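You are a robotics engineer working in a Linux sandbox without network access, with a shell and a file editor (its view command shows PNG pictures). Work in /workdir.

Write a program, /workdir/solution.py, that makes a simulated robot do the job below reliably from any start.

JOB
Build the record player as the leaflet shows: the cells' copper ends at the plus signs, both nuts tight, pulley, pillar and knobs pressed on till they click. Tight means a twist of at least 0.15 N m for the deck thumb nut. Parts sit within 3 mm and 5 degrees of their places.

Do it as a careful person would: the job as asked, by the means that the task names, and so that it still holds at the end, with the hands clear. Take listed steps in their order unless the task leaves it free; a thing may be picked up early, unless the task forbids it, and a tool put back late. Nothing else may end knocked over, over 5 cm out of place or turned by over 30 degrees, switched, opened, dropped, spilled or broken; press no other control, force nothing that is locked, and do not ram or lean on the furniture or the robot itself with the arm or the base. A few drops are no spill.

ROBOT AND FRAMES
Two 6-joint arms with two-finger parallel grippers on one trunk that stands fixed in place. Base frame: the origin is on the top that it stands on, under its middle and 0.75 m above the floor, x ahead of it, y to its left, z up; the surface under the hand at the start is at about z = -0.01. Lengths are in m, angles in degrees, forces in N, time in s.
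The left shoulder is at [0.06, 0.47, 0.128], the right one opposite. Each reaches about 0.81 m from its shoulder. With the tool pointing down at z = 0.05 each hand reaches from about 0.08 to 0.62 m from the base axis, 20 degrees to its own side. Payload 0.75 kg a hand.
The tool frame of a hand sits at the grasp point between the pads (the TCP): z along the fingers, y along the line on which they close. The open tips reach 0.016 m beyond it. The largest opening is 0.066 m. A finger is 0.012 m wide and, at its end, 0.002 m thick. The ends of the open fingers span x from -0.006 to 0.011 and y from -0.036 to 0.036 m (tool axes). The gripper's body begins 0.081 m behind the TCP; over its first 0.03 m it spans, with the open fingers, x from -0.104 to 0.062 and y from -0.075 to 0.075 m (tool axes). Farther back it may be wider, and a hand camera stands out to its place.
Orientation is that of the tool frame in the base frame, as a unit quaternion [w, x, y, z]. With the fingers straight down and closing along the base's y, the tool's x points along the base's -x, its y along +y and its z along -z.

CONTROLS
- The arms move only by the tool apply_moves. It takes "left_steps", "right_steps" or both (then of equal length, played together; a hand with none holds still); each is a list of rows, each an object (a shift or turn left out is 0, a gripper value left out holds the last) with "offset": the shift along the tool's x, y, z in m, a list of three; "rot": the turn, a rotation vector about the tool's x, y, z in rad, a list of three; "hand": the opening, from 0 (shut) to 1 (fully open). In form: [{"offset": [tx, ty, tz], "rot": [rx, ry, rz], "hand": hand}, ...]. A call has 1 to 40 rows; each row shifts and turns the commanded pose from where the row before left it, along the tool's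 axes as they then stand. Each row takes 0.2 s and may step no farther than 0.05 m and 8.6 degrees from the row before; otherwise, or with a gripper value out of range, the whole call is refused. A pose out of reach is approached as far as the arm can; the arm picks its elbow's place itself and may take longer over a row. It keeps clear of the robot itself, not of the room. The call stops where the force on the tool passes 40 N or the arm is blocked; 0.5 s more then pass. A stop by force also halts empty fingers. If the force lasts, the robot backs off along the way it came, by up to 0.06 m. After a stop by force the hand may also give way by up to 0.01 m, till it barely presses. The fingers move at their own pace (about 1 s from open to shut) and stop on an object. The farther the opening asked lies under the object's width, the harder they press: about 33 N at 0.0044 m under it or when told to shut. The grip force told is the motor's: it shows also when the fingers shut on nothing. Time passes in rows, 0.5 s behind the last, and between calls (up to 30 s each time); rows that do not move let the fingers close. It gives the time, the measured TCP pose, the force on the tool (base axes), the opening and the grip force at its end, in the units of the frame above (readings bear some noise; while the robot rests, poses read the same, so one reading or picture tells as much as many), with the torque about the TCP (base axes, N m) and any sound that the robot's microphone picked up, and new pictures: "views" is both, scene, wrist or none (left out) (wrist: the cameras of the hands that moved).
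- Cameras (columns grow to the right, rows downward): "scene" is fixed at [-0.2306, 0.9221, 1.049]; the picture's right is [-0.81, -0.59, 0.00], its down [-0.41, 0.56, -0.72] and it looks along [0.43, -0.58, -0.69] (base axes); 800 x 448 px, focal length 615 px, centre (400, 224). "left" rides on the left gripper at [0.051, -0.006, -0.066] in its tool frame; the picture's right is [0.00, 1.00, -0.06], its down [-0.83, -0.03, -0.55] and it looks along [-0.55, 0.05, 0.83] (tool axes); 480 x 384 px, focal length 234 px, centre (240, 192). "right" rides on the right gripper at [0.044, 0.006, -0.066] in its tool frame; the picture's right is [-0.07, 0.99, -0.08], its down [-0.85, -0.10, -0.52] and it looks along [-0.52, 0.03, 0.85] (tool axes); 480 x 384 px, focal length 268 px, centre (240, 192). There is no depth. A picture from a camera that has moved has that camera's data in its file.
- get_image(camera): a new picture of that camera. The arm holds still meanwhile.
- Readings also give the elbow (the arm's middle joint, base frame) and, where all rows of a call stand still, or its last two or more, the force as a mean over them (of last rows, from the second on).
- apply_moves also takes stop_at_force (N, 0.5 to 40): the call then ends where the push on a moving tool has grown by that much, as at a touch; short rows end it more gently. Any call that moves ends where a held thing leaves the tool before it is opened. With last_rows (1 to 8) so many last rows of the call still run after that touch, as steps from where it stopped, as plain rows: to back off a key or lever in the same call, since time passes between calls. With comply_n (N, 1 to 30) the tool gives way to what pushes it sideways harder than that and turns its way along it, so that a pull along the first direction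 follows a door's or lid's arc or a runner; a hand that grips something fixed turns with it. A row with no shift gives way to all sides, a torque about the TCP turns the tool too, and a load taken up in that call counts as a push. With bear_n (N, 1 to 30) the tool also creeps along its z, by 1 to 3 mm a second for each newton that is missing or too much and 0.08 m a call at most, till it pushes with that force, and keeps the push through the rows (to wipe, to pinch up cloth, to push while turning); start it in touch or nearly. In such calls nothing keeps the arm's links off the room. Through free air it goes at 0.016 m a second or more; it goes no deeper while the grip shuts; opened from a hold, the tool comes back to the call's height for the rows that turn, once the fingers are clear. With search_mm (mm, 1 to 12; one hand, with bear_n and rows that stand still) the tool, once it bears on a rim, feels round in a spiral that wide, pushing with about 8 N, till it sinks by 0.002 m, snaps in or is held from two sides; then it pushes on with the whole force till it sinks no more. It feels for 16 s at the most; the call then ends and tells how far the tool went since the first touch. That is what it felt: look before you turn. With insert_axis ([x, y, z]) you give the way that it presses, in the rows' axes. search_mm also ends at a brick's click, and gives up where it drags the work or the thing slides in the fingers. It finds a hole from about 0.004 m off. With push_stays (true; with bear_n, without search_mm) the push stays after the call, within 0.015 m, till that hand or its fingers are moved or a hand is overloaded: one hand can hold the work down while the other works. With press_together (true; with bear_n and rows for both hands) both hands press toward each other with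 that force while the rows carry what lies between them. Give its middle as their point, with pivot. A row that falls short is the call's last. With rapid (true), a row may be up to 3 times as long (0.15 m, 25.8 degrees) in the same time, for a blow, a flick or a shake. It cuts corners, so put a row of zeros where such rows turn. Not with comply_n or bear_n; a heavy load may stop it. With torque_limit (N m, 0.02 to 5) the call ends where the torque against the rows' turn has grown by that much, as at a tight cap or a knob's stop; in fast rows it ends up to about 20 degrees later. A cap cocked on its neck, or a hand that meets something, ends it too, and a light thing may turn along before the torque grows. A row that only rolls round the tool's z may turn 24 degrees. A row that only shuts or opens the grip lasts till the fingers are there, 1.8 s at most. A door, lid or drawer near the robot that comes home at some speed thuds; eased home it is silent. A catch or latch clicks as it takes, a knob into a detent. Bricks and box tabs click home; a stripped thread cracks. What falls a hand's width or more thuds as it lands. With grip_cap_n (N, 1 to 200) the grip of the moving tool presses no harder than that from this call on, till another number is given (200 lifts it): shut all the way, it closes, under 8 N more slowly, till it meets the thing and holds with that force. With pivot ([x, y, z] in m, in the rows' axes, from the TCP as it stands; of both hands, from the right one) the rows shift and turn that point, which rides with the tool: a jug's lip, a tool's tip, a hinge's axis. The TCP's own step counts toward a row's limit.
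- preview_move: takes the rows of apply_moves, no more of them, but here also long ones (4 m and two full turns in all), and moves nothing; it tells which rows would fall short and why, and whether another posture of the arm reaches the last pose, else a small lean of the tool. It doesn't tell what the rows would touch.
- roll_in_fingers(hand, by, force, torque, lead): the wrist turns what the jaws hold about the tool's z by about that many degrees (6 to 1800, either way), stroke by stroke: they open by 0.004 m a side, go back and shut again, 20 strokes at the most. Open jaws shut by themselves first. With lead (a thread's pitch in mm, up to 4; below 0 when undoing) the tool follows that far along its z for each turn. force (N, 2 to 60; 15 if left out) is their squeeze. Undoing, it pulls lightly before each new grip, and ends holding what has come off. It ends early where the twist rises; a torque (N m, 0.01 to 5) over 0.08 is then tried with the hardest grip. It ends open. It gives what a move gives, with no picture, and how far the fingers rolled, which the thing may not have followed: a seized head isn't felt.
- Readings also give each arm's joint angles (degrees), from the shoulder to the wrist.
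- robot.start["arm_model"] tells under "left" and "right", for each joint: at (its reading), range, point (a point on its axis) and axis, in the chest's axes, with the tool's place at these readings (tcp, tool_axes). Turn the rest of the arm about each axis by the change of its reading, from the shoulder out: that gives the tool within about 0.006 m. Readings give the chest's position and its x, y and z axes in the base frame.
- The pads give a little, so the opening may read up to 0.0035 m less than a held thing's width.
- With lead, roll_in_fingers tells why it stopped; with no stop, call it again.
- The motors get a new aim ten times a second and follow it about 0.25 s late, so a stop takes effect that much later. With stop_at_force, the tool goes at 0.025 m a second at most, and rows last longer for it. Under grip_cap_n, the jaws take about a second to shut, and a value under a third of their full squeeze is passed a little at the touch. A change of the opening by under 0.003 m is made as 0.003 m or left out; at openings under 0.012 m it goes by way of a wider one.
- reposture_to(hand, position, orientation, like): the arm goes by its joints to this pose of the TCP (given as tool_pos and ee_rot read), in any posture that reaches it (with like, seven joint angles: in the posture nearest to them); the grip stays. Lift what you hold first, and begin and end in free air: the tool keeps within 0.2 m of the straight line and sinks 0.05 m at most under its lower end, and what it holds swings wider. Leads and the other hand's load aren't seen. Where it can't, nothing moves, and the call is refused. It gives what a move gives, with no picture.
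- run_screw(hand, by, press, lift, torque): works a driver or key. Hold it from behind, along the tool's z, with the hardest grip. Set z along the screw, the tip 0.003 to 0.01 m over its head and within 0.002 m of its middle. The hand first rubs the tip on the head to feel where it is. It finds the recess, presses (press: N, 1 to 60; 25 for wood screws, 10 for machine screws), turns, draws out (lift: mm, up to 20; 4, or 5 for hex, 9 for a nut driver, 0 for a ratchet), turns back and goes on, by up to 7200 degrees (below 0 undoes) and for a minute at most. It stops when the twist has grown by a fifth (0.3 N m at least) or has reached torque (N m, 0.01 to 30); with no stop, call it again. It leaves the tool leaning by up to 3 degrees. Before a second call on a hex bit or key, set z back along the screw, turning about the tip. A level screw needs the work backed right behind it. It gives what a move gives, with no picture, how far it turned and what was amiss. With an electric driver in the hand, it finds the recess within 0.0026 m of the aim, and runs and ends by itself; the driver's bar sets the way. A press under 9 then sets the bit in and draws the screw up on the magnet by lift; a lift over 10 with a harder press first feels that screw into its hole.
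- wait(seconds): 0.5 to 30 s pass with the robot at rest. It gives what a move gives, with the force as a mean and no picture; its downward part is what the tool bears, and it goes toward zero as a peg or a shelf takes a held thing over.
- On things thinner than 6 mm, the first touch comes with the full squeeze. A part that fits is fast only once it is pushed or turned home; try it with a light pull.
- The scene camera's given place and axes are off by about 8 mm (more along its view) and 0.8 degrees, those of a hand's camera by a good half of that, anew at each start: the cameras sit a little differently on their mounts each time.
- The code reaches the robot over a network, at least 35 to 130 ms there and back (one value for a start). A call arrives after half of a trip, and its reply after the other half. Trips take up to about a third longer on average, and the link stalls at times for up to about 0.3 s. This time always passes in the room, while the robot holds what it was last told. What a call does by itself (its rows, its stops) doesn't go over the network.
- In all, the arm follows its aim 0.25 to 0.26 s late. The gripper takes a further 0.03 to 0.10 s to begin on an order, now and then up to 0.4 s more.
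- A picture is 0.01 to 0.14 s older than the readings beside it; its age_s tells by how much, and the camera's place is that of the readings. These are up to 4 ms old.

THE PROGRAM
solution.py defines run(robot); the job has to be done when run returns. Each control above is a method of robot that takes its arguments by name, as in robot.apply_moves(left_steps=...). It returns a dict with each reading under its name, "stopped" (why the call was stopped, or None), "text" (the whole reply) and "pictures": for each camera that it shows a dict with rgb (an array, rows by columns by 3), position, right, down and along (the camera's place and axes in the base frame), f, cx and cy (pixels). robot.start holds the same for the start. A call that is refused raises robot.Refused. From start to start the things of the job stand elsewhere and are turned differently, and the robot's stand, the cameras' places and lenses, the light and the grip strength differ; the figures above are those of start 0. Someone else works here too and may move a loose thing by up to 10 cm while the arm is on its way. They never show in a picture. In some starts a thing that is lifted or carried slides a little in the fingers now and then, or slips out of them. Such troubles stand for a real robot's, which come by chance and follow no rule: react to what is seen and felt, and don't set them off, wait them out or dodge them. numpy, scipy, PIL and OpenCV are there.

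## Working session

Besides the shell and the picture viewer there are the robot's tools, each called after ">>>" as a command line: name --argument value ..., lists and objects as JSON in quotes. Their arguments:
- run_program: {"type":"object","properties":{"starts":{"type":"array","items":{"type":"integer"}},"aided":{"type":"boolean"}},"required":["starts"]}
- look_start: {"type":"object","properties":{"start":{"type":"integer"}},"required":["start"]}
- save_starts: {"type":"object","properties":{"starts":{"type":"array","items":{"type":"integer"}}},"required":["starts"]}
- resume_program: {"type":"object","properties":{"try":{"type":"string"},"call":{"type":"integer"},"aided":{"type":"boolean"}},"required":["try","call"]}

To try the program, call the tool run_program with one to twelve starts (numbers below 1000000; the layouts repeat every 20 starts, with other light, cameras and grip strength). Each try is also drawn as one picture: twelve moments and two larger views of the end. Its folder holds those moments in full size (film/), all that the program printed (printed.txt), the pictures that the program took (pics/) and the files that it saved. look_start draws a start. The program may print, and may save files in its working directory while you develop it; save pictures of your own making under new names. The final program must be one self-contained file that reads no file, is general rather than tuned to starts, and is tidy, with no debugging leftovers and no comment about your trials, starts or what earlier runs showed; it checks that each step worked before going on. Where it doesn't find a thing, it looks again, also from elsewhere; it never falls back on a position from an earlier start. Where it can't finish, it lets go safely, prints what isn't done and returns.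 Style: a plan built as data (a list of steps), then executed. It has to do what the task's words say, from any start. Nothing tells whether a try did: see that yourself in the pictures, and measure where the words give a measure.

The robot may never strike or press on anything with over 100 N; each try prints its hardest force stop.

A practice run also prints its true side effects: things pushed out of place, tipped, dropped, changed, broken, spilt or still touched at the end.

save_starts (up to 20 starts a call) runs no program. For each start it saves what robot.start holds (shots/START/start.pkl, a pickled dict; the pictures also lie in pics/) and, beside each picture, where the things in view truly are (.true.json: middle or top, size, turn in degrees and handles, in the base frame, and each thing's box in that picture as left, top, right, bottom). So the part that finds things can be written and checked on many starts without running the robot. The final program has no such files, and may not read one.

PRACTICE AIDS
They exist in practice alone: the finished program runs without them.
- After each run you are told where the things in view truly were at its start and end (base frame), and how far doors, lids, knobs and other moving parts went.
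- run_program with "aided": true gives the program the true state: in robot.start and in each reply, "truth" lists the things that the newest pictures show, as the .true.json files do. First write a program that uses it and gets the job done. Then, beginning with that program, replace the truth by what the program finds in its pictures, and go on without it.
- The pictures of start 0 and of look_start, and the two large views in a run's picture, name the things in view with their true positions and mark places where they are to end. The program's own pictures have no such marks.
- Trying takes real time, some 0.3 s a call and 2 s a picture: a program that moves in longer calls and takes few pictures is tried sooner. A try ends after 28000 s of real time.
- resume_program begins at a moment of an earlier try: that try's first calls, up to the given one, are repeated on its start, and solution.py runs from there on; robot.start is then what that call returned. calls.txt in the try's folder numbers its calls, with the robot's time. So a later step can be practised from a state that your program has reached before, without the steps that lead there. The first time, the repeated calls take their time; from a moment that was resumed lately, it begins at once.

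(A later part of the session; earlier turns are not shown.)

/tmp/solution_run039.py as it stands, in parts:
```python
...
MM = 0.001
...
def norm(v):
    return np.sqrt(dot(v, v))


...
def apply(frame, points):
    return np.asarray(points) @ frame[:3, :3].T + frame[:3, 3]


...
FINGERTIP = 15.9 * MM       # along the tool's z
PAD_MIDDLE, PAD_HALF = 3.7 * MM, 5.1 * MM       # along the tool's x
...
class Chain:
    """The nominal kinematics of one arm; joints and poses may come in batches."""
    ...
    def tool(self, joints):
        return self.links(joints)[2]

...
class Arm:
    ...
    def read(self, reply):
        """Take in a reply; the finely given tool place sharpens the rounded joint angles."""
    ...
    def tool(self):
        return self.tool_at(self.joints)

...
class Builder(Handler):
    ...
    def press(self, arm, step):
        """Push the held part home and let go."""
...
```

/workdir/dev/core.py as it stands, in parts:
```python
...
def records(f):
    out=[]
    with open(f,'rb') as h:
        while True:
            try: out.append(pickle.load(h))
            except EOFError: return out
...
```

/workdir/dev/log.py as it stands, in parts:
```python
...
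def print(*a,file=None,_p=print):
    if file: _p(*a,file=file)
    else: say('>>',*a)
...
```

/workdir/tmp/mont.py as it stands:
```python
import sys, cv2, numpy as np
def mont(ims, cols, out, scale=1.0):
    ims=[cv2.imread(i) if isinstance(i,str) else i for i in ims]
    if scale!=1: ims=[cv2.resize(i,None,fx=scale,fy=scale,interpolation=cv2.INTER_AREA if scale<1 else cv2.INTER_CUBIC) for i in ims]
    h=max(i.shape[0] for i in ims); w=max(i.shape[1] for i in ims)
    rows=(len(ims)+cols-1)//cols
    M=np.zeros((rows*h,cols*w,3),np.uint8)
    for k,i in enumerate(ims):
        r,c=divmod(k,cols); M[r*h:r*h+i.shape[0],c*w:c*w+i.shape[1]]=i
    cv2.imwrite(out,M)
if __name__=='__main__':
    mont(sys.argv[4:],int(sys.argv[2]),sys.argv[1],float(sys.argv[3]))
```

```bash
cd /workdir && grep -n -i 'heard' runs/040_start123/out.txt; cat > dev/press.py <<'E'
exec(open('/workdir/dev/core.py').read())
# press.py run/start step : rows of hard presses
r,s=sys.argv[1].split('/'); d=f'/workdir/runs/{r}_start{s}/'
M=records(d+'moves.pkl'); S=records(d+'states.pkl')
st=[x for x in S if x['step']==int(sys.argv[2])+1][0]; part=dict(st['parts'])[sys.argv[3]]
C={'left':Chain((.06,.47,.128)),'right':Chain((.06,-.47,.128))}; last=-9
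for i,(n,q0,a0,aims,q,F,T,w,sq,k) in enumerate(M):
    z,se,we,*_=st['arms'][n]; t=se@C[n].tool(q+z)@we; tip=apply(t,(PAD_MIDDLE,0,FINGERTIP))-part[:3,3]
    if norm(tip[:2])<.012 and tip[2]<.017:
        if i>last+1: print(n,'tool x',t[:3,0].round(2),'z',t[:3,2].round(2),'q',np.degrees(q).round())
        last=i; print('  tip',(tip/MM).round(1),'in tool',((tip*(1,1,0))@t[:3,:2]/MM).round(1),'F',F,'dq',np.degrees(q-q0).round(2),'w %.1f'%(w/MM))
E
python3 dev/press.py 040/123 8 pulley | tail -62
```

```text
540:   TEXT heard: snap
668:   TEXT heard: snap
691:   TEXT heard: snap
  tip [ 1.   0.8 13.1] in tool [1.1 0.7] F [1.8 1.1 2.6] dq [ 0.   -0.01  0.58 -0.1  -0.72  0.7 ] w 12.1
  tip [ 1.4  1.5 11.3] in tool [1.8 0.8] F [-0.4  0.   4.2] dq [-0.01  0.04  0.31  0.1  -0.56 -0.7 ] w 12.1
  tip [ 1.5  1.4 11.1] in tool [1.8 0.9] F [-9.8 -9.4 -0.7] dq [-0.02  0.31 -0.61 -0.01  0.58  0.4 ] w 12.1
  tip [ 1.7  1.5 11.2] in tool [1.9 1. ] F [-5.  -5.5  2.2] dq [-0.    0.04 -0.07 -0.    0.02  0.2 ] w 12.1
  tip [ 1.6  1.5 11.2] in tool [1.9 1. ] F [-5.4 -5.9  3.9] dq [-0.   0.1 -0.2 -0.   0.2  0. ] w 12.1
  tip [ 1.7  1.3 11.1] in tool [1.8 1.1] F [-7.7 -8.2  4.4] dq [ 0.01  0.17 -0.35 -0.09  0.37  0.3 ] w 12.1
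  tip [ 1.7  1.5 11. ] in tool [2. 1.] F [-3.6 -3.4 10.5] dq [ 0.01  0.    0.02  0.   -0.08 -0.1 ] w 12.1
  tip [ 0.2  0.7 15.2] in tool [ 0.7 -0.1] F [10.  10.8  0.6] dq [ 0.01 -0.45 -0.    0.1   0.57 -0.9 ] w 12.1
  tip [ 0.3 -0.5 12.9] in tool [-0.3  0.5] F [ 2.7  4.2 -1.4] dq [-0.01 -0.29  0.98 -0.2  -0.78  0.5 ] w 12.1
  tip [-0.1 -0.6  7.3] in tool [-0.6  0.1] F [2.3 3.6 2.3] dq [ 0.01 -0.01  1.11  0.1  -1.13 -0.5 ] w 12.1
  tip [ 0.1 -0.3  5.3] in tool [-0.2  0.2] F [0.6 1.3 1.8] dq [ 0.   -0.01  0.42  0.   -0.58 -0.5 ] w 12.1
  tip [0.8 1.2 4.8] in tool [1.3 0.3] F [3.8 5.8 5.7] dq [ 0.02  0.06  0.07  0.11 -0.51  0.3 ] w 12.1
  tip [-0.1 -0.1  4.4] in tool [-0.1 -0. ] F [-6.9 -6.   5.3] dq [-0.02 -0.01  0.01 -0.01  0.41  0.4 ] w 12.1
  tip [0.  0.2 4.3] in tool [ 0.2 -0. ] F [-3.2 -1.8 11.1] dq [-0.02  0.02  0.01  0.09 -0.1   0.3 ] w 12.1
  tip [0.2 0.2 4.2] in tool [0.2 0.1] F [-5.4 -5.1 14.8] dq [ 0.02  0.03 -0.05 -0.1   0.03 -0.1 ] w 12.1
  tip [ 0.  -0.3  3.9] in tool [-0.2  0.1] F [ 0.9  0.7 21. ] dq [ 0.01  0.14 -0.26 -0.09  0.37  0.2 ] w 12.1
  tip [-0.8 -1.3 -2.4] in tool [-1.5 -0.3] F [ 1.   0.2 21.5] dq [-0.01  0.51  0.15 -0.    0.04 -0.1 ] w 11.8
  tip [-1.2 -1.9 -2. ] in tool [-2.2 -0.4] F [-1.9 -1.7  0.7] dq [-0.01 -0.03 -0.05 -0.    0.26 -0.2 ] w 11.5
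  tip [ 1.8 -2.8 -2. ] in tool [-1.9  2.7] F [3.5  3.   3.72] dq [-0.2   0.02  0.01 -0.2  -0.4   0.1 ] w 23.6
right tool x [0.48 0.84 0.24] z [ 0.12  0.21 -0.97] q [ 48.  45.  48.   2.  73. 164.]
  tip [ 1.3  3.4 14.7] in tool [ 3.5 -0.6] F [2.8 4.6 3. ] dq [ 0.01  0.17  0.31  0.1  -0.18 -0.6 ] w 5.6
  tip [ 1.5  2.9 14.7] in tool [ 3.2 -0.2] F [10.2  9.9  1.8] dq [-0.04 -0.26  0.51 -0.01 -0.41  0.4 ] w 5.6
  tip [ 1.1  2.9 14.6] in tool [ 3.  -0.5] F [ 9.3 10.4  1.2] dq [-0.   -0.13  0.28  0.1  -0.2   0.2 ] w 5.6
  tip [ 0.7  2.5 14.4] in tool [ 2.4 -0.6] F [1.7 2.  1.5] dq [-0.    0.01 -0.02 -0.    0.18  0.  ] w 5.6
  tip [ 0.5  2.3 14.4] in tool [ 2.2 -0.7] F [1.7 2.1 3.6] dq [ 0.   -0.04  0.05 -0.    0.02  0.  ] w 5.6
  tip [ 0.6  2.4 14.2] in tool [ 2.4 -0.7] F [3.1 2.6 4.8] dq [ 0.01 -0.01  0.07  0.   -0.12  0.  ] w 5.6
  tip [ 0.1  1.7 14.3] in tool [ 1.5 -0.8] F [-0.5  0.9  6.7] dq [-0.01  0.01 -0.08 -0.    0.32  0.  ] w 5.6
  tip [ 0.2  1.7 14.1] in tool [ 1.6 -0.7] F [ 2.9  5.5 11.3] dq [ 0.02 -0.02  0.08 -0.09 -0.11  0.  ] w 5.6
  tip [-0.1  1.6 14. ] in tool [ 1.3 -0.9] F [-2.1 -1.2 12.2] dq [ 0.01  0.06 -0.12  0.    0.2   0.  ] w 5.6
  tip [-0.2  1.6 13.9] in tool [ 1.2 -1. ] F [ 7.8 10.7 21.4] dq [ 0.01 -0.05  0.12  0.   -0.1   0.  ] w 5.6
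  tip [-0.3  1.6 13.8] in tool [ 1.2 -1. ] F [ 7.9  8.6 25. ] dq [ 0.05  0.    0.01 -0.12  0.01  0.2 ] w 5.6
  tip [-0.4  1.5 13.8] in tool [ 1.  -1.1] F [-4.1 -3.6 24.5] dq [ 0.    0.   -0.02  0.    0.08 -0.2 ] w 5.6
  tip [-0.4  1.3 14.9] in tool [ 0.9 -1. ] F [-3.9 -3.8  0. ] dq [-0.05 -0.02 -0.18  0.11  0.23  0.1 ] w 5.6
right tool x [0.48 0.84 0.24] z [ 0.12  0.21 -0.97] q [ 48.  45.  48.   2.  73. 165.]
  tip [ 1.1  2.5 15.2] in tool [ 2.7 -0.3] F [11.2 12.6  0.5] dq [ 0.07 -0.11  0.9   0.02 -0.5  -0.4 ] w 5.6
  tip [ 0.6  2.5 14.6] in tool [ 2.4 -0.7] F [ 7.2  8.5 -0.5] dq [ 0.   -0.15  0.4   0.1  -0.28  0.2 ] w 5.9
  tip [ 0.3  2.2 14.5] in tool [ 2.  -0.9] F [ 9.7 10.5  2.5] dq [-0.02 -0.41  0.82  0.09 -0.67  0.1 ] w 5.6
  tip [-1.   0.6 14.6] in tool [ 0.  -1.2] F [-3.5 -3.4 -0.6] dq [ 0.01 -0.01 -0.1  -0.1   0.66  0.2 ] w 5.6
  tip [-1.1  0.3 14.3] in tool [-0.3 -1.1] F [-2.9 -3.3  2.3] dq [-0.01 -0.03  0.08 -0.   -0.    0.  ] w 5.6
  tip [-0.8  0.4 14.1] in tool [-0.1 -0.9] F [-0.5  0.3  4.9] dq [-0.01  0.03  0.01 -0.   -0.1  -0.1 ] w 5.6
  tip [-1.1 -0.5 14. ] in tool [-0.9 -0.7] F [-3.2 -1.8  4.5] dq [-0.03 -0.02  0.02 -0.01  0.23  0.1 ] w 5.6
  tip [-1.6 -0.8 13.6] in tool [-1.5 -1. ] F [-2.3 -1.9  9.3] dq [-0.02 -0.07  0.19  0.09 -0.03 -0.1 ] w 5.6
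  tip [-1.4 -0.6 13.5] in tool [-1.2 -0.9] F [ 3.7  6.3 16.1] dq [ 0.   -0.08  0.2   0.   -0.27  0.1 ] w 5.6
  tip [-1.7 -0.8 13.4] in tool [-1.5 -1. ] F [-3.6 -2.9 15.5] dq [ 0.01  0.02 -0.05  0.    0.14  0.  ] w 5.6
  tip [-1.7 -0.7 13.3] in tool [-1.4 -1.1] F [ 6.8  9.2 26. ] dq [ 0.01 -0.06  0.14  0.   -0.18  0.  ] w 5.6
  tip [-1.9 -0.8 13.4] in tool [-1.6 -1.2] F [-1.6 -2.8 24.9] dq [ 0.01  0.03 -0.07  0.    0.12 -0.3 ] w 5.6
  tip [-2.2 -1.  13.3] in tool [-1.9 -1.4] F [-6.6 -6.4 26.4] dq [ 0.01 -0.01 -0.    0.    0.1   0.1 ] w 5.6
  tip [-2.5 -0.9 13.3] in tool [-2.  -1.7] F [ 1.4  3.1 32.3] dq [ 0.03  0.01 -0.03  0.01  0.07  0.  ] w 5.6
right tool x [0.32 0.92 0.24] z [ 0.08  0.22 -0.97] q [ 47.  46.  47.   5.  75. 153.]
  tip [-0.2  3.1 14.7] in tool [ 2.7 -1.2] F [1.2 1.4 2. ] dq [-0.19  0.23  0.08  0.1  -0.24 -0.6 ] w 5.9
  tip [-0.2  3.  14.6] in tool [ 2.7 -1.3] F [10.3 12.4  2.5] dq [-0.02 -0.73  1.5   0.09 -1.38  0.2 ] w 5.9
  tip [-1.3  1.7 14.7] in tool [ 1.2 -1.8] F [-1.4 -2.2  0. ] dq [ 0.02 -0.14  0.18 -0.09  0.3   0.3 ] w 5.9
  tip [-1.6  1.3 14.8] in tool [ 0.7 -1.9] F [-4.4 -4.1 -0.1] dq [-0.05  0.02 -0.07  0.12  0.22  0.1 ] w 5.9
  tip [-1.6  1.4 14.9] in tool [ 0.7 -2. ] F [-0.1  0.7  0.9] dq [-0.03 -0.01 -0.    0.09  0.    0.  ] w 5.9
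  tip [-1.1  1.3 14.3] in tool [ 0.8 -1.5] F [6.  8.2 7.6] dq [ 0.    0.01  0.11 -0.1  -0.2   0.  ] w 5.9
  tip [-2.4 -0.6 14.2] in tool [-1.4 -2. ] F [-5.6 -5.6  5.4] dq [-0.05  0.03 -0.13 -0.01  0.76  0.1 ] w 5.9
  tip [-1.9  0.1 13.7] in tool [-0.5 -1.8] F [ 3.1  5.  12.6] dq [ 0.02  0.05  0.04  0.   -0.29 -0.2 ] w 5.9
  tip [-2.3 -0.3 13.6] in tool [-1. -2.] F [-1.7 -1.3 15. ] dq [ 0.   -0.01  0.02 -0.    0.13  0.2 ] w 5.9
  tip [-2.1 -0.1 13.2] in tool [-0.8 -1.9] F [ 5.6  7.1 23.1] dq [ 0.   -0.09  0.27  0.   -0.33 -0.2 ] w 5.9
  tip [-2.3 -0.4 13.1] in tool [-1.2 -2. ] F [-2.  -0.2 22.8] dq [ 0.02 -0.    0.   -0.09  0.1   0.  ] w 5.9
  tip [-2.6 -0.5 13. ] in tool [-1.3 -2.2] F [ 1.1  3.1 27.1] dq [-0.02  0.02 -0.02  0.1   0.07  0.2 ] w 5.9
  tip [-2.6 -0.4 12.9] in tool [-1.3 -2.3] F [ 3.3  3.1 33.2] dq [ 0.04  0.01 -0.   -0.09 -0.   -0.1 ] w 5.9
```

```bash
cd /workdir && ls && wc -l src/*.py && cat src/80_steps.py
```

```text
body.py
dev
full.py
pics
runs
shots
solution.py
src
start0
tmp
xlib.py
    94 src/00_head.py
   186 src/10_shape.py
   179 src/20_kit.py
   148 src/30_vision.py
   350 src/40_arm.py
   152 src/50_calibrate.py
   244 src/55_find.py
   234 src/58_scene.py
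   207 src/60_plan.py
   197 src/70_handle.py
   389 src/80_steps.py
  2380 total
# ---------------------------------------------------------------------------
# The plan, and how its steps are carried out
# ---------------------------------------------------------------------------

@dataclass(frozen=True, eq=False)
class Joint:
    """How a part goes into its seat."""
    push: float         # the downward push with which it is seated (N)
    beyond: float       # how far past its seat the hand may aim
    proofs: int = 0     # how often it is tried for its click or its twist, though it looks home


LOOSE, THREAD = Joint(TOUCH, 4 * MM), Joint(TOUCH, 4 * MM, 3)
SNUG, CLICK = Joint(2 * TOUCH, 1.5 * MM), Joint(FIRM, 4 * MM, 3)
SIDEWAYS = Joint(TOUCH / 2, 1 * MM)


@dataclass(frozen=True)
class Step:
    what: str
    kind: Kind
    base: Kind                  # what it goes on
    seat: tuple                 # where its origin ends, in the base's frame (mm)
    depth: float                # how far it goes from its first touch to its seat (mm)
    entry: float                # how far it must sink under a light touch to count as having found its way in
    fit: Joint
    axis: tuple = (0, 0, 1)     # the part's z in the base's frame
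    out: tuple = (0, 0, 1)      # the side from which it comes


PLAN = [
    Step("speaker in its ring", SPEAKER, CASE, (*SPEAKER_AXIS, FLOOR), 6, 3, LOOSE),
    Step("motor in its ring", MOTOR, CASE, (*MOTOR_AXIS, FLOOR), 8, 4.5, LOOSE),
    Step("first cell, copper end at the plus sign", CELL, CASE, (*HOLDERS[0], 22.3), 11, 0, SNUG, (1, 0, 0)),
    Step("second cell, copper end at the plus sign", CELL, CASE, (*HOLDERS[1], 22.3), 11, 0, SNUG, (1, 0, 0)),
    Step("deck over the studs", DECK, CASE, (0, 0, DECK_TOP), 16.5, 11, LOOSE),
    Step("first nut tight", NUT, DECK, (*STUDS[0], 0), 12.2, 3.3, THREAD),
    Step("second nut tight", NUT, DECK, (*STUDS[1], 0), 12.2, 3.3, THREAD),
    Step("pillar pressed in", PILLAR, DECK, (*PILLAR_AXIS, -10), 10, 3, CLICK),
    Step("pulley pressed on", PULLEY, MOTOR, (0, 0, 44), 9, 3, CLICK),
    Step("first knob pressed on", KNOB, DECK, (*KNOB_SHAFTS[0], 3), 9, 3, CLICK),
    Step("second knob pressed on", KNOB, DECK, (*KNOB_SHAFTS[1], 3), 9, 3, CLICK),
    Step("idler on its pin", IDLER, DECK, (*IDLER_AXIS, 5), 9.5, 3.5, LOOSE),
    Step("platter on its boss", PLATTER, DECK, (*PLATTER_AXIS, 5.4), 10, 6, LOOSE),
    Step("tone arm on the pillar and in its rest", TONE_ARM, DECK, (*PILLAR_AXIS, 16.2), 14, 4.5, LOOSE,
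         (0, -0.02, 1)),
    Step("counterweight on the tone arm", WEIGHT, TONE_ARM, (0, 16, TUBE_HEIGHT), 18.4, 8, SIDEWAYS,
         (0, 1, 0), (0, 1, 0)),
]

PITCH = 1.0 * MM        # of the studs' thread
TIGHT = 0.15            # N m
IDLE_TWIST = 0.12       # what the wrist's own friction adds to a twist, till it is measured
MISHAPS = (Trouble, ValueError)     # a picture with too little in it can leave a fit without a solution


def rolled(tool, roll):
    """The tool turned about the line from the wrist to the point between the pads."""
    return tool @ turned(np.eye(4), turn(unit(BETWEEN_PADS + WRIST_TO_TCP * EZ) * roll), BETWEEN_PADS)


class Builder(Handler):

    def __init__(self, robot):
        super().__init__(robot)
        self.done = {}          # each part that is home, and its step
        self.jostled = set()    # those of them that may have been pushed askew since

    def find_kit(self, plan):
        for _ in range(3):
            try:
                views = self.survey()
                self.scene = Scene(self.arms, views)
                return self.scene.discover([step.kind for step in plan if step.kind is not DECK] + [STAND], views)
            except MISHAPS as trouble:
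                print(f"Surveying: {trouble}; looking again")
        raise Trouble("the kit cannot be made out")

    def base(self, step):
        return next(part for part in self.scene.parts if part.kind is step.base)

    def way_out(self, step):
        return self.base(step).pose[:3, :3] @ step.out

    def seats(self, step, part):
        """The poses at which the part may end."""
        seat = self.base(step).pose @ pose(np.multiply(step.seat, self.scene.unit), swing(EZ, step.axis))
        return [seat, upside_down(part.shape, seat)] if step.kind.two_way else [seat]

    def way_left(self, step, part, where):
        return apply(where - self.seats(step, part)[0], part.shape.middle) @ self.way_out(step)

    def near_seat(self, step, part):
        """Poses on the way into the seat, if the part is thought to be about there."""
        poses = [shifted(self.seats(step, part)[0], rise * MM * self.way_out(step))
                 for rise in np.arange(0, step.depth, 3.5)]
        return poses if norm(apply(poses[0], part.shape.middle) - part.middle) < 0.04 else []

    def rise(self, step, part):
        """How far the part stands out of its seat; None unless it is squarely on its way in."""
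        seat, out = max(self.seats(step, part), key=lambda seat: seat[:3, 2] @ part.pose[:3, 2]), self.way_out(step)
        if part.kind.is_round:
            seat = pose(seat[:3, 3], swing(part.pose[:3, 2], seat[:3, 2]) @ part.pose[:3, :3])
        offsets = apply(part.pose - seat, part.shape.edges[:, :3])
        along = offsets @ out
        square = norm(offsets - np.outer(along, out)).max() < 5 * MM and np.ptp(along) < 5 * MM
        return along.mean() if square and -4 * MM < along.mean() < (step.depth - 1) * self.scene.unit else None

    def choose(self, step):
        scene = self.scene
        loose = [part for part in scene.parts if part.kind is step.kind and part not in scene.built]
        for _ in range(3):
            loose = loose or scene.discover([step.kind], self.survey())
        if not loose:
            raise Trouble(f"no {step.kind.name} was found")
        return min(loose, key=lambda part: norm(part.middle - self.seats(step, part)[0][:3, 3]))

    def carry_out(self, step):
        """Look at the part and do what it needs next, till it is seen or felt to be home."""
        scene, part = self.scene, self.choose(step)
        finish = {SNUG: self.tamp, CLICK: self.tamp, THREAD: self.screw_down}.get(step.fit, self.push_home)
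        troubles, proofs, rise, upset = 0, 0, None, False
        for _ in range(20):
            try:
                if upset:
                    self.free_hands()
                    self.inspect(scene.plate)
                    upset = False
                self.reseat_jostled()
                if troubles >= 2 and rise is None:
                    troubles = 0
                    self.seek(part)
                self.inspect(part, lambda: self.near_seat(step, part))
                if self.press_popped():
                    continue
                rise = self.rise(step, part)
                if rise is None:
                    home, proofs = self.bring(step, part), 0
                else:
                    home = rise < 1.8 * MM and proofs >= step.fit.proofs or finish(step, part)
                    proofs += 1
                if home:
                    part.pose = self.seats(step, part)[0]
                    scene.built.append(part)
                    self.done[part] = step
                    for arm in self.arms:
                        arm.setbacks.clear()
                    return
            except MISHAPS as trouble:
                print(f"{step.what}: {trouble}; looking again")
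                troubles, upset = troubles + 1, True
                for arm in self.arms:
                    arm.setbacks.append(arm.joints)
        raise Trouble(f"the {step.kind.name} would not go home")

    def reseat_jostled(self):
        while self.jostled:
            part = self.jostled.pop()
            self.scene.built = [other for other in self.scene.built if other is not part]
            self.carry_out(self.done[part])

    def press_popped(self):
        """Press home again whatever was heard to pop loose; tells whether there was anything."""
        clicked, popped = [part for part, step in self.done.items() if step.fit is CLICK], set()
        for arm in self.arms:
            popped |= {min(clicked, key=lambda part: norm(part.middle - place)) for place in arm.pops if clicked}
            arm.pops.clear()
        for part in popped:
            self.press_again(part)
        return bool(popped)

    def press_again(self, part):
        for _ in range(3):
            with suppress(*MISHAPS):
                self.inspect(self.scene.plate)
                if self.tamp(self.done[part], part):
                    return
        print(f"The {part.kind.name} was heard to pop loose, but not to click again.")

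    def bring(self, step, part):
        """Take the part one leg of its way: to its seat, or to a place for a new grip. Tells whether it clicked."""
        scene, leave = self.scene, (step.depth + 3) * MM * self.way_out(step)
        easy_lean = (10 if step.fit is THREAD else 25) * DEG
        costs = np.min([[grip_costs(scene, arm, part, seat, leave, easy_lean) for arm in self.arms]
                        for seat in self.seats(step, part)], 0)
        costs[:, [hold.spare for hold in part.kind.holds]] = np.inf
        arm, hold, grip, rest = self.next_leg(part, costs)
        self.pick(arm, part, hold, grip)
        if rest is not None:
            return self.put_down(arm, rest)
        heard = arm.clicks
        self.insert(arm, step, self.best_turn(arm, self.seats(step, part), leave, easy_lean))
        self.press(arm, step)
        return step.fit is CLICK and arm.clicks > heard

    def insert(self, arm, step, seat):
        """Bring the held part before its seat, line it up by sight and feel it in."""
        scene, base, out = self.scene, self.base(step), self.way_out(step)
        seat = inverse(base.pose) @ shifted(seat, step.depth * scene.unit * out)

        def mouth(gap=0.0):
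            return shifted(base.pose @ seat @ inverse(arm.grip), gap * out)

        self.travel(arm, shifted(mouth(5 * MM), 0.03 * EZ))
        for spread in (None, 1.0 * MM, 1.4 * MM, 2.0 * MM):
            view = arm.picture()
            self.check_grip(arm, view)
            if not scene.sight(scene.plate, [view]) and step.kind not in (DECK, PLATTER) and not spread:
                raise Trouble("the case is not where it was")
            if base.kind is MOTOR:
                scene.sight_boss(base, view)
            elif base is not scene.plate:
                scene.sight(base, [view])
            if spread:
                arm.slide(mouth(3 * MM), pace=0.4)
                if self.feel_in(arm, mouth(), step, spread):
                    return
            arm.slide(mouth(7 * MM), pace=0.4, rest=1)
        raise Trouble(f"the {step.kind.name} did not find its seat")

    def feel_in(self, arm, mouth, step, spread):
        """Try the likeliest places round the mouth; tells whether the part went in."""
        across, attempt = swing(EZ, self.way_out(step))[:, :2], self.run_up if step.fit is SIDEWAYS else self.peck
        spots = np.array(list(itertools.product(np.arange(-20, 21) * 0.25 * MM, repeat=2)))
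        chance, drift = np.exp(-0.5 * (norm(spots) / spread) ** 2), np.zeros(2)
        for count in range(8):
            spot = spots[chance.argmax()]
            landing, went_in = attempt(arm, shifted(mouth, across @ (spot - drift)), step)
            if went_in:
                return True
            landed, ended = ((tool - mouth)[:3, 3] @ across for tool in (landing, arm.tool))
            drift = np.clip(drift + (landed - spot) / (2 + count / 2), -3 * MM, 3 * MM)
            for tried in (landed, ended):
                chance *= 1 - 0.6 * np.exp(-2 * (norm(spots - tried) / spread) ** 2)
        return False

    def peck(self, arm, mouth, step):
        """Lower the part lightly; returns the tool's pose as it landed, and whether it sank in."""
        arm.settle(shifted(mouth, 2.5 * MM * EZ), 2 * MM)
        arm.creep(mouth)
        landing = arm.tool
        arm.creep(shifted(mouth, -step.fit.beyond * EZ))
        return landing, arm.lower(shifted(mouth, -step.entry * MM * EZ)) <= 0

    def run_up(self, arm, mouth, step):
        """Slide the part on from the side; returns the tool's pose as it arrived, and whether it went on."""
        out, margin = self.way_out(step), 3 * MM
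        self.jostled.add(self.base(step))
        arm.glide(shifted(mouth, 7 * MM * out), out)
        arm.glide(shifted(mouth, 1.5 * MM * out), -out)
        landing = arm.tool
        return landing, arm.glide(shifted(mouth, -(step.entry * MM + margin) * out), -out) < margin

    def press(self, arm, step):
        """Push the held part home and let go."""
        way, left = -self.way_out(step), self.way_left(step, arm.held, arm.tool @ arm.grip)
        goal = shifted(arm.tool, (left + step.fit.beyond) * way)
        with suppress(Resisted):
            if step.fit is SIDEWAYS:
                self.jostled.add(self.base(step))
                arm.glide(goal, way, step.fit.push)
            else:
                arm.lower(goal, step.fit.push)
        self.let_go(arm)

    def grip_in_place(self, part, easy_lean):
        return cheapest_grip(self.arms, part, [grip_costs(self.scene, arm, part, part.pose, easy_lean=easy_lean * DEG)
                                               for arm in self.arms])

    def push_home(self, step, part):
        arm, hold, grip = self.grip_in_place(part, 25)
        self.pick(arm, part, hold, grip)
        self.press(arm, step)

    def tamp(self, step, part):
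        """Press on the part with a fingertip on each side of its middle; tells whether it clicked as it should."""
        def touching(rotation, gap=0.0):
            lowest = PAD_MIDDLE - 0.9 * PAD_HALF * np.clip(rotation[2, 0] / (4 * DEG), -1, 1) * abs(part.pose[2, 2])
            return pose(part.middle + (top + gap) * EZ - rotation @ (lowest, 0, FINGERTIP), rotation)

        scene, heights = self.scene, np.arange(0, 40, 0.25) * MM
        opening = 0.45 * part.kind.holds[0].width * scene.unit
        column = part.middle + opening / 2 * scene.plate.pose[:3, 0] + np.outer(heights, EZ)
        top = max(heights[thing.distance(column) < 0].max(initial=0) for thing in scene.parts)
        rotations = leaning(SPINS, PITCHES[abs(PITCHES) < 40 * DEG, None]).reshape(-1, 3, 3)
        tools = np.array([touching(rotation, 3 * MM) for rotation in rotations])
        costs = [tool_costs(scene, arm, tools, opening, scene.all_but(part), HOVER * EZ, 8 * DEG)
                 + 20 * (rotations[:, :, 0] @ part.pose[:3, 2]) ** 2 for arm in self.arms]
        hand, index = cheapest(costs, f"no hand can press on the {part.kind.name}")
        arm, rotation = self.arms[hand], rotations[index]
        self.travel(arm, touching(rotation, 15 * MM), opening=0.045)
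        if part in scene.built:
            scene.sight(scene.plate, [arm.picture()])
        else:
            self.follow_up(arm, part)
        arm.fingers(opening)
        arm.slide(touching(rotation, 5 * MM), pace=0.4)
        arm.settle(touching(rotation, 2.5 * MM), np.multiply((1, 1, 3), MM))
        goal, heard = touching(rotation, -self.way_left(step, part, part.pose) - step.fit.beyond), arm.clicks
        with suppress(Resisted):
            arm.lower(goal, HARD if step.fit is CLICK else FIRM)
        arm.slide(shifted(arm.tool, HOVER * EZ), pace=0.4)
        return step.fit is CLICK and arm.clicks > heard

    def stroke(self, arm, centre):
        """Tool poses of the longest free clockwise turn with this point between the pads."""
        wrist, pads = apply(arm.tool, -WRIST_TO_TCP * EZ), apply(arm.tool, BETWEEN_PADS)
        tool = shifted(turned(arm.tool, swing(pads - wrist, centre - wrist), pads), centre - pads)
        rolls = np.radians(np.arange(-160, 161, 20)) - arm.joints[5]
        tools = np.array([rolled(tool, roll) for roll in rolls])
        gaps = self.scene.clearance(tools, hand_spheres(arm, FULL_OPENING), []).min(1)
        nearest = abs(rolls).argmin()
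        spans = ndimage.label(gaps >= min(gaps[nearest], 5 * MM))[0]
        return tools[spans == spans[nearest]]

    def take_nut(self, arm, nut, width):
        """Turn the open hand back and grip the nut; returns the tool poses of the next stroke."""
        path = arm.joints_for(self.stroke(arm, nut.middle + 2 * MM * EZ))
        arm.follow(path[path[:, 5] < max(arm.joints[5], path[0, 5] + DEG)][::-1], rapid=True, rest=1)
        arm.confirm_aim()
        self.follow_up(arm, nut, 0.2)
        tools = self.stroke(arm, nut.middle + MM * EZ)
        arm.settle(tools[0], 1.5 * MM)
        if not arm.shut_on(width):
            raise Trouble("the fingers missed the nut")
        arm.relax()
        return tools

    def screw_down(self, step, nut):
        """Run the nut down stroke by stroke, till it resists a fresh grip at once; tells whether it is tight."""
        arm, hold, grip = self.grip_in_place(nut, 4)
        self.hover(arm, nut, hold, grip)
        arm.slide(shifted(nut.pose @ grip, 2 * MM * EZ), pace=0.4)
        width, idle_twists, twist, wanted = hold.width * self.scene.unit, [IDLE_TWIST], 0.0, 1.6 * TIGHT
        for _ in range(16):
            tools = self.take_nut(arm, nut, width)
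            left, start = max(self.way_left(step, nut, nut.pose), 0), arm.joints[5]
            tools[:, 2, 3] -= np.linspace(0, min(left, PITCH * len(tools) / 18), len(tools))
            if left > 2 * PITCH and twist < TIGHT and self.runs_free(arm, tools, np.median(idle_twists)):
                idle_twists.append(arm.twist)
            else:
                twist = self.tighten(arm, nut, arm.joints_for(tools[-1])[5], np.median(idle_twists))
                wanted = max(wanted - 0.15 * TIGHT * (twist > TIGHT), 1.1 * TIGHT)
            roll = arm.joints[5] - start
            nut.pose = shifted(nut.pose, -min(PITCH * roll / (2 * np.pi), left) * EZ)
            arm.fingers(width + PLAY)
            arm.sure_of_aim, tight = False, twist > wanted and roll < 60 * DEG
            if tight:
                break
        arm.slide(shifted(arm.tool, HOVER * EZ), pace=0.4)
        self.inspect(self.scene.plate)
        return tight and self.way_left(step, nut, nut.pose) < 2.5 * MM

    def runs_free(self, arm, tools, idle_twist):
        """Make a quick stroke; tells whether nothing resisted."""
        try:
            arm.follow(arm.joints_for(tools), rapid=True, torque_limit=0.06)
        except Resisted:
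            return False
        return arm.twist < idle_twist + TIGHT / 2

    def tighten(self, arm, nut, last_roll, idle_twist):
        """Turn on step by step, finely where the nut may be down, while the pads stay on it; returns its twist."""
        twists, fine_steps = [0.0, 0.0], 0
        while fine_steps < 18 and np.mean(sorted(twists)[-2:]) < 1.7 * TIGHT and arm.aim[5] < last_roll:
            fine_steps = fine_steps + 1 if len(twists) < 6 or max(twists[-6:]) > TIGHT / 2 else 0
            roll = (2.5 if fine_steps else 6) * DEG
            aim = shifted(rolled(arm.chain.tool(arm.aim), roll), -PITCH * roll / (2 * np.pi) * EZ)
            arm.send([arm.chain.joints(aim)])
            twists.append(arm.twist - idle_twist)
            if abs(apply(inverse(arm.tool), nut.middle)[0] - PAD_MIDDLE) > 0.6 * PAD_HALF:
                break
        return np.mean(sorted(twists)[-2:])


def run(robot):
    builder, left = Builder(robot), list(PLAN)
    try:
        builder.find_kit(PLAN)
        while left:
            builder.carry_out(left[0])
            print("Done:", left.pop(0).what)
    except MISHAPS as trouble:
        print(f"Gave up: {trouble}. Not done:", "; ".join(step.what for step in left))
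    with suppress(Trouble):
        builder.free_hands()
    for arm in builder.arms:
        with suppress(Trouble):
            builder.park(arm)
```

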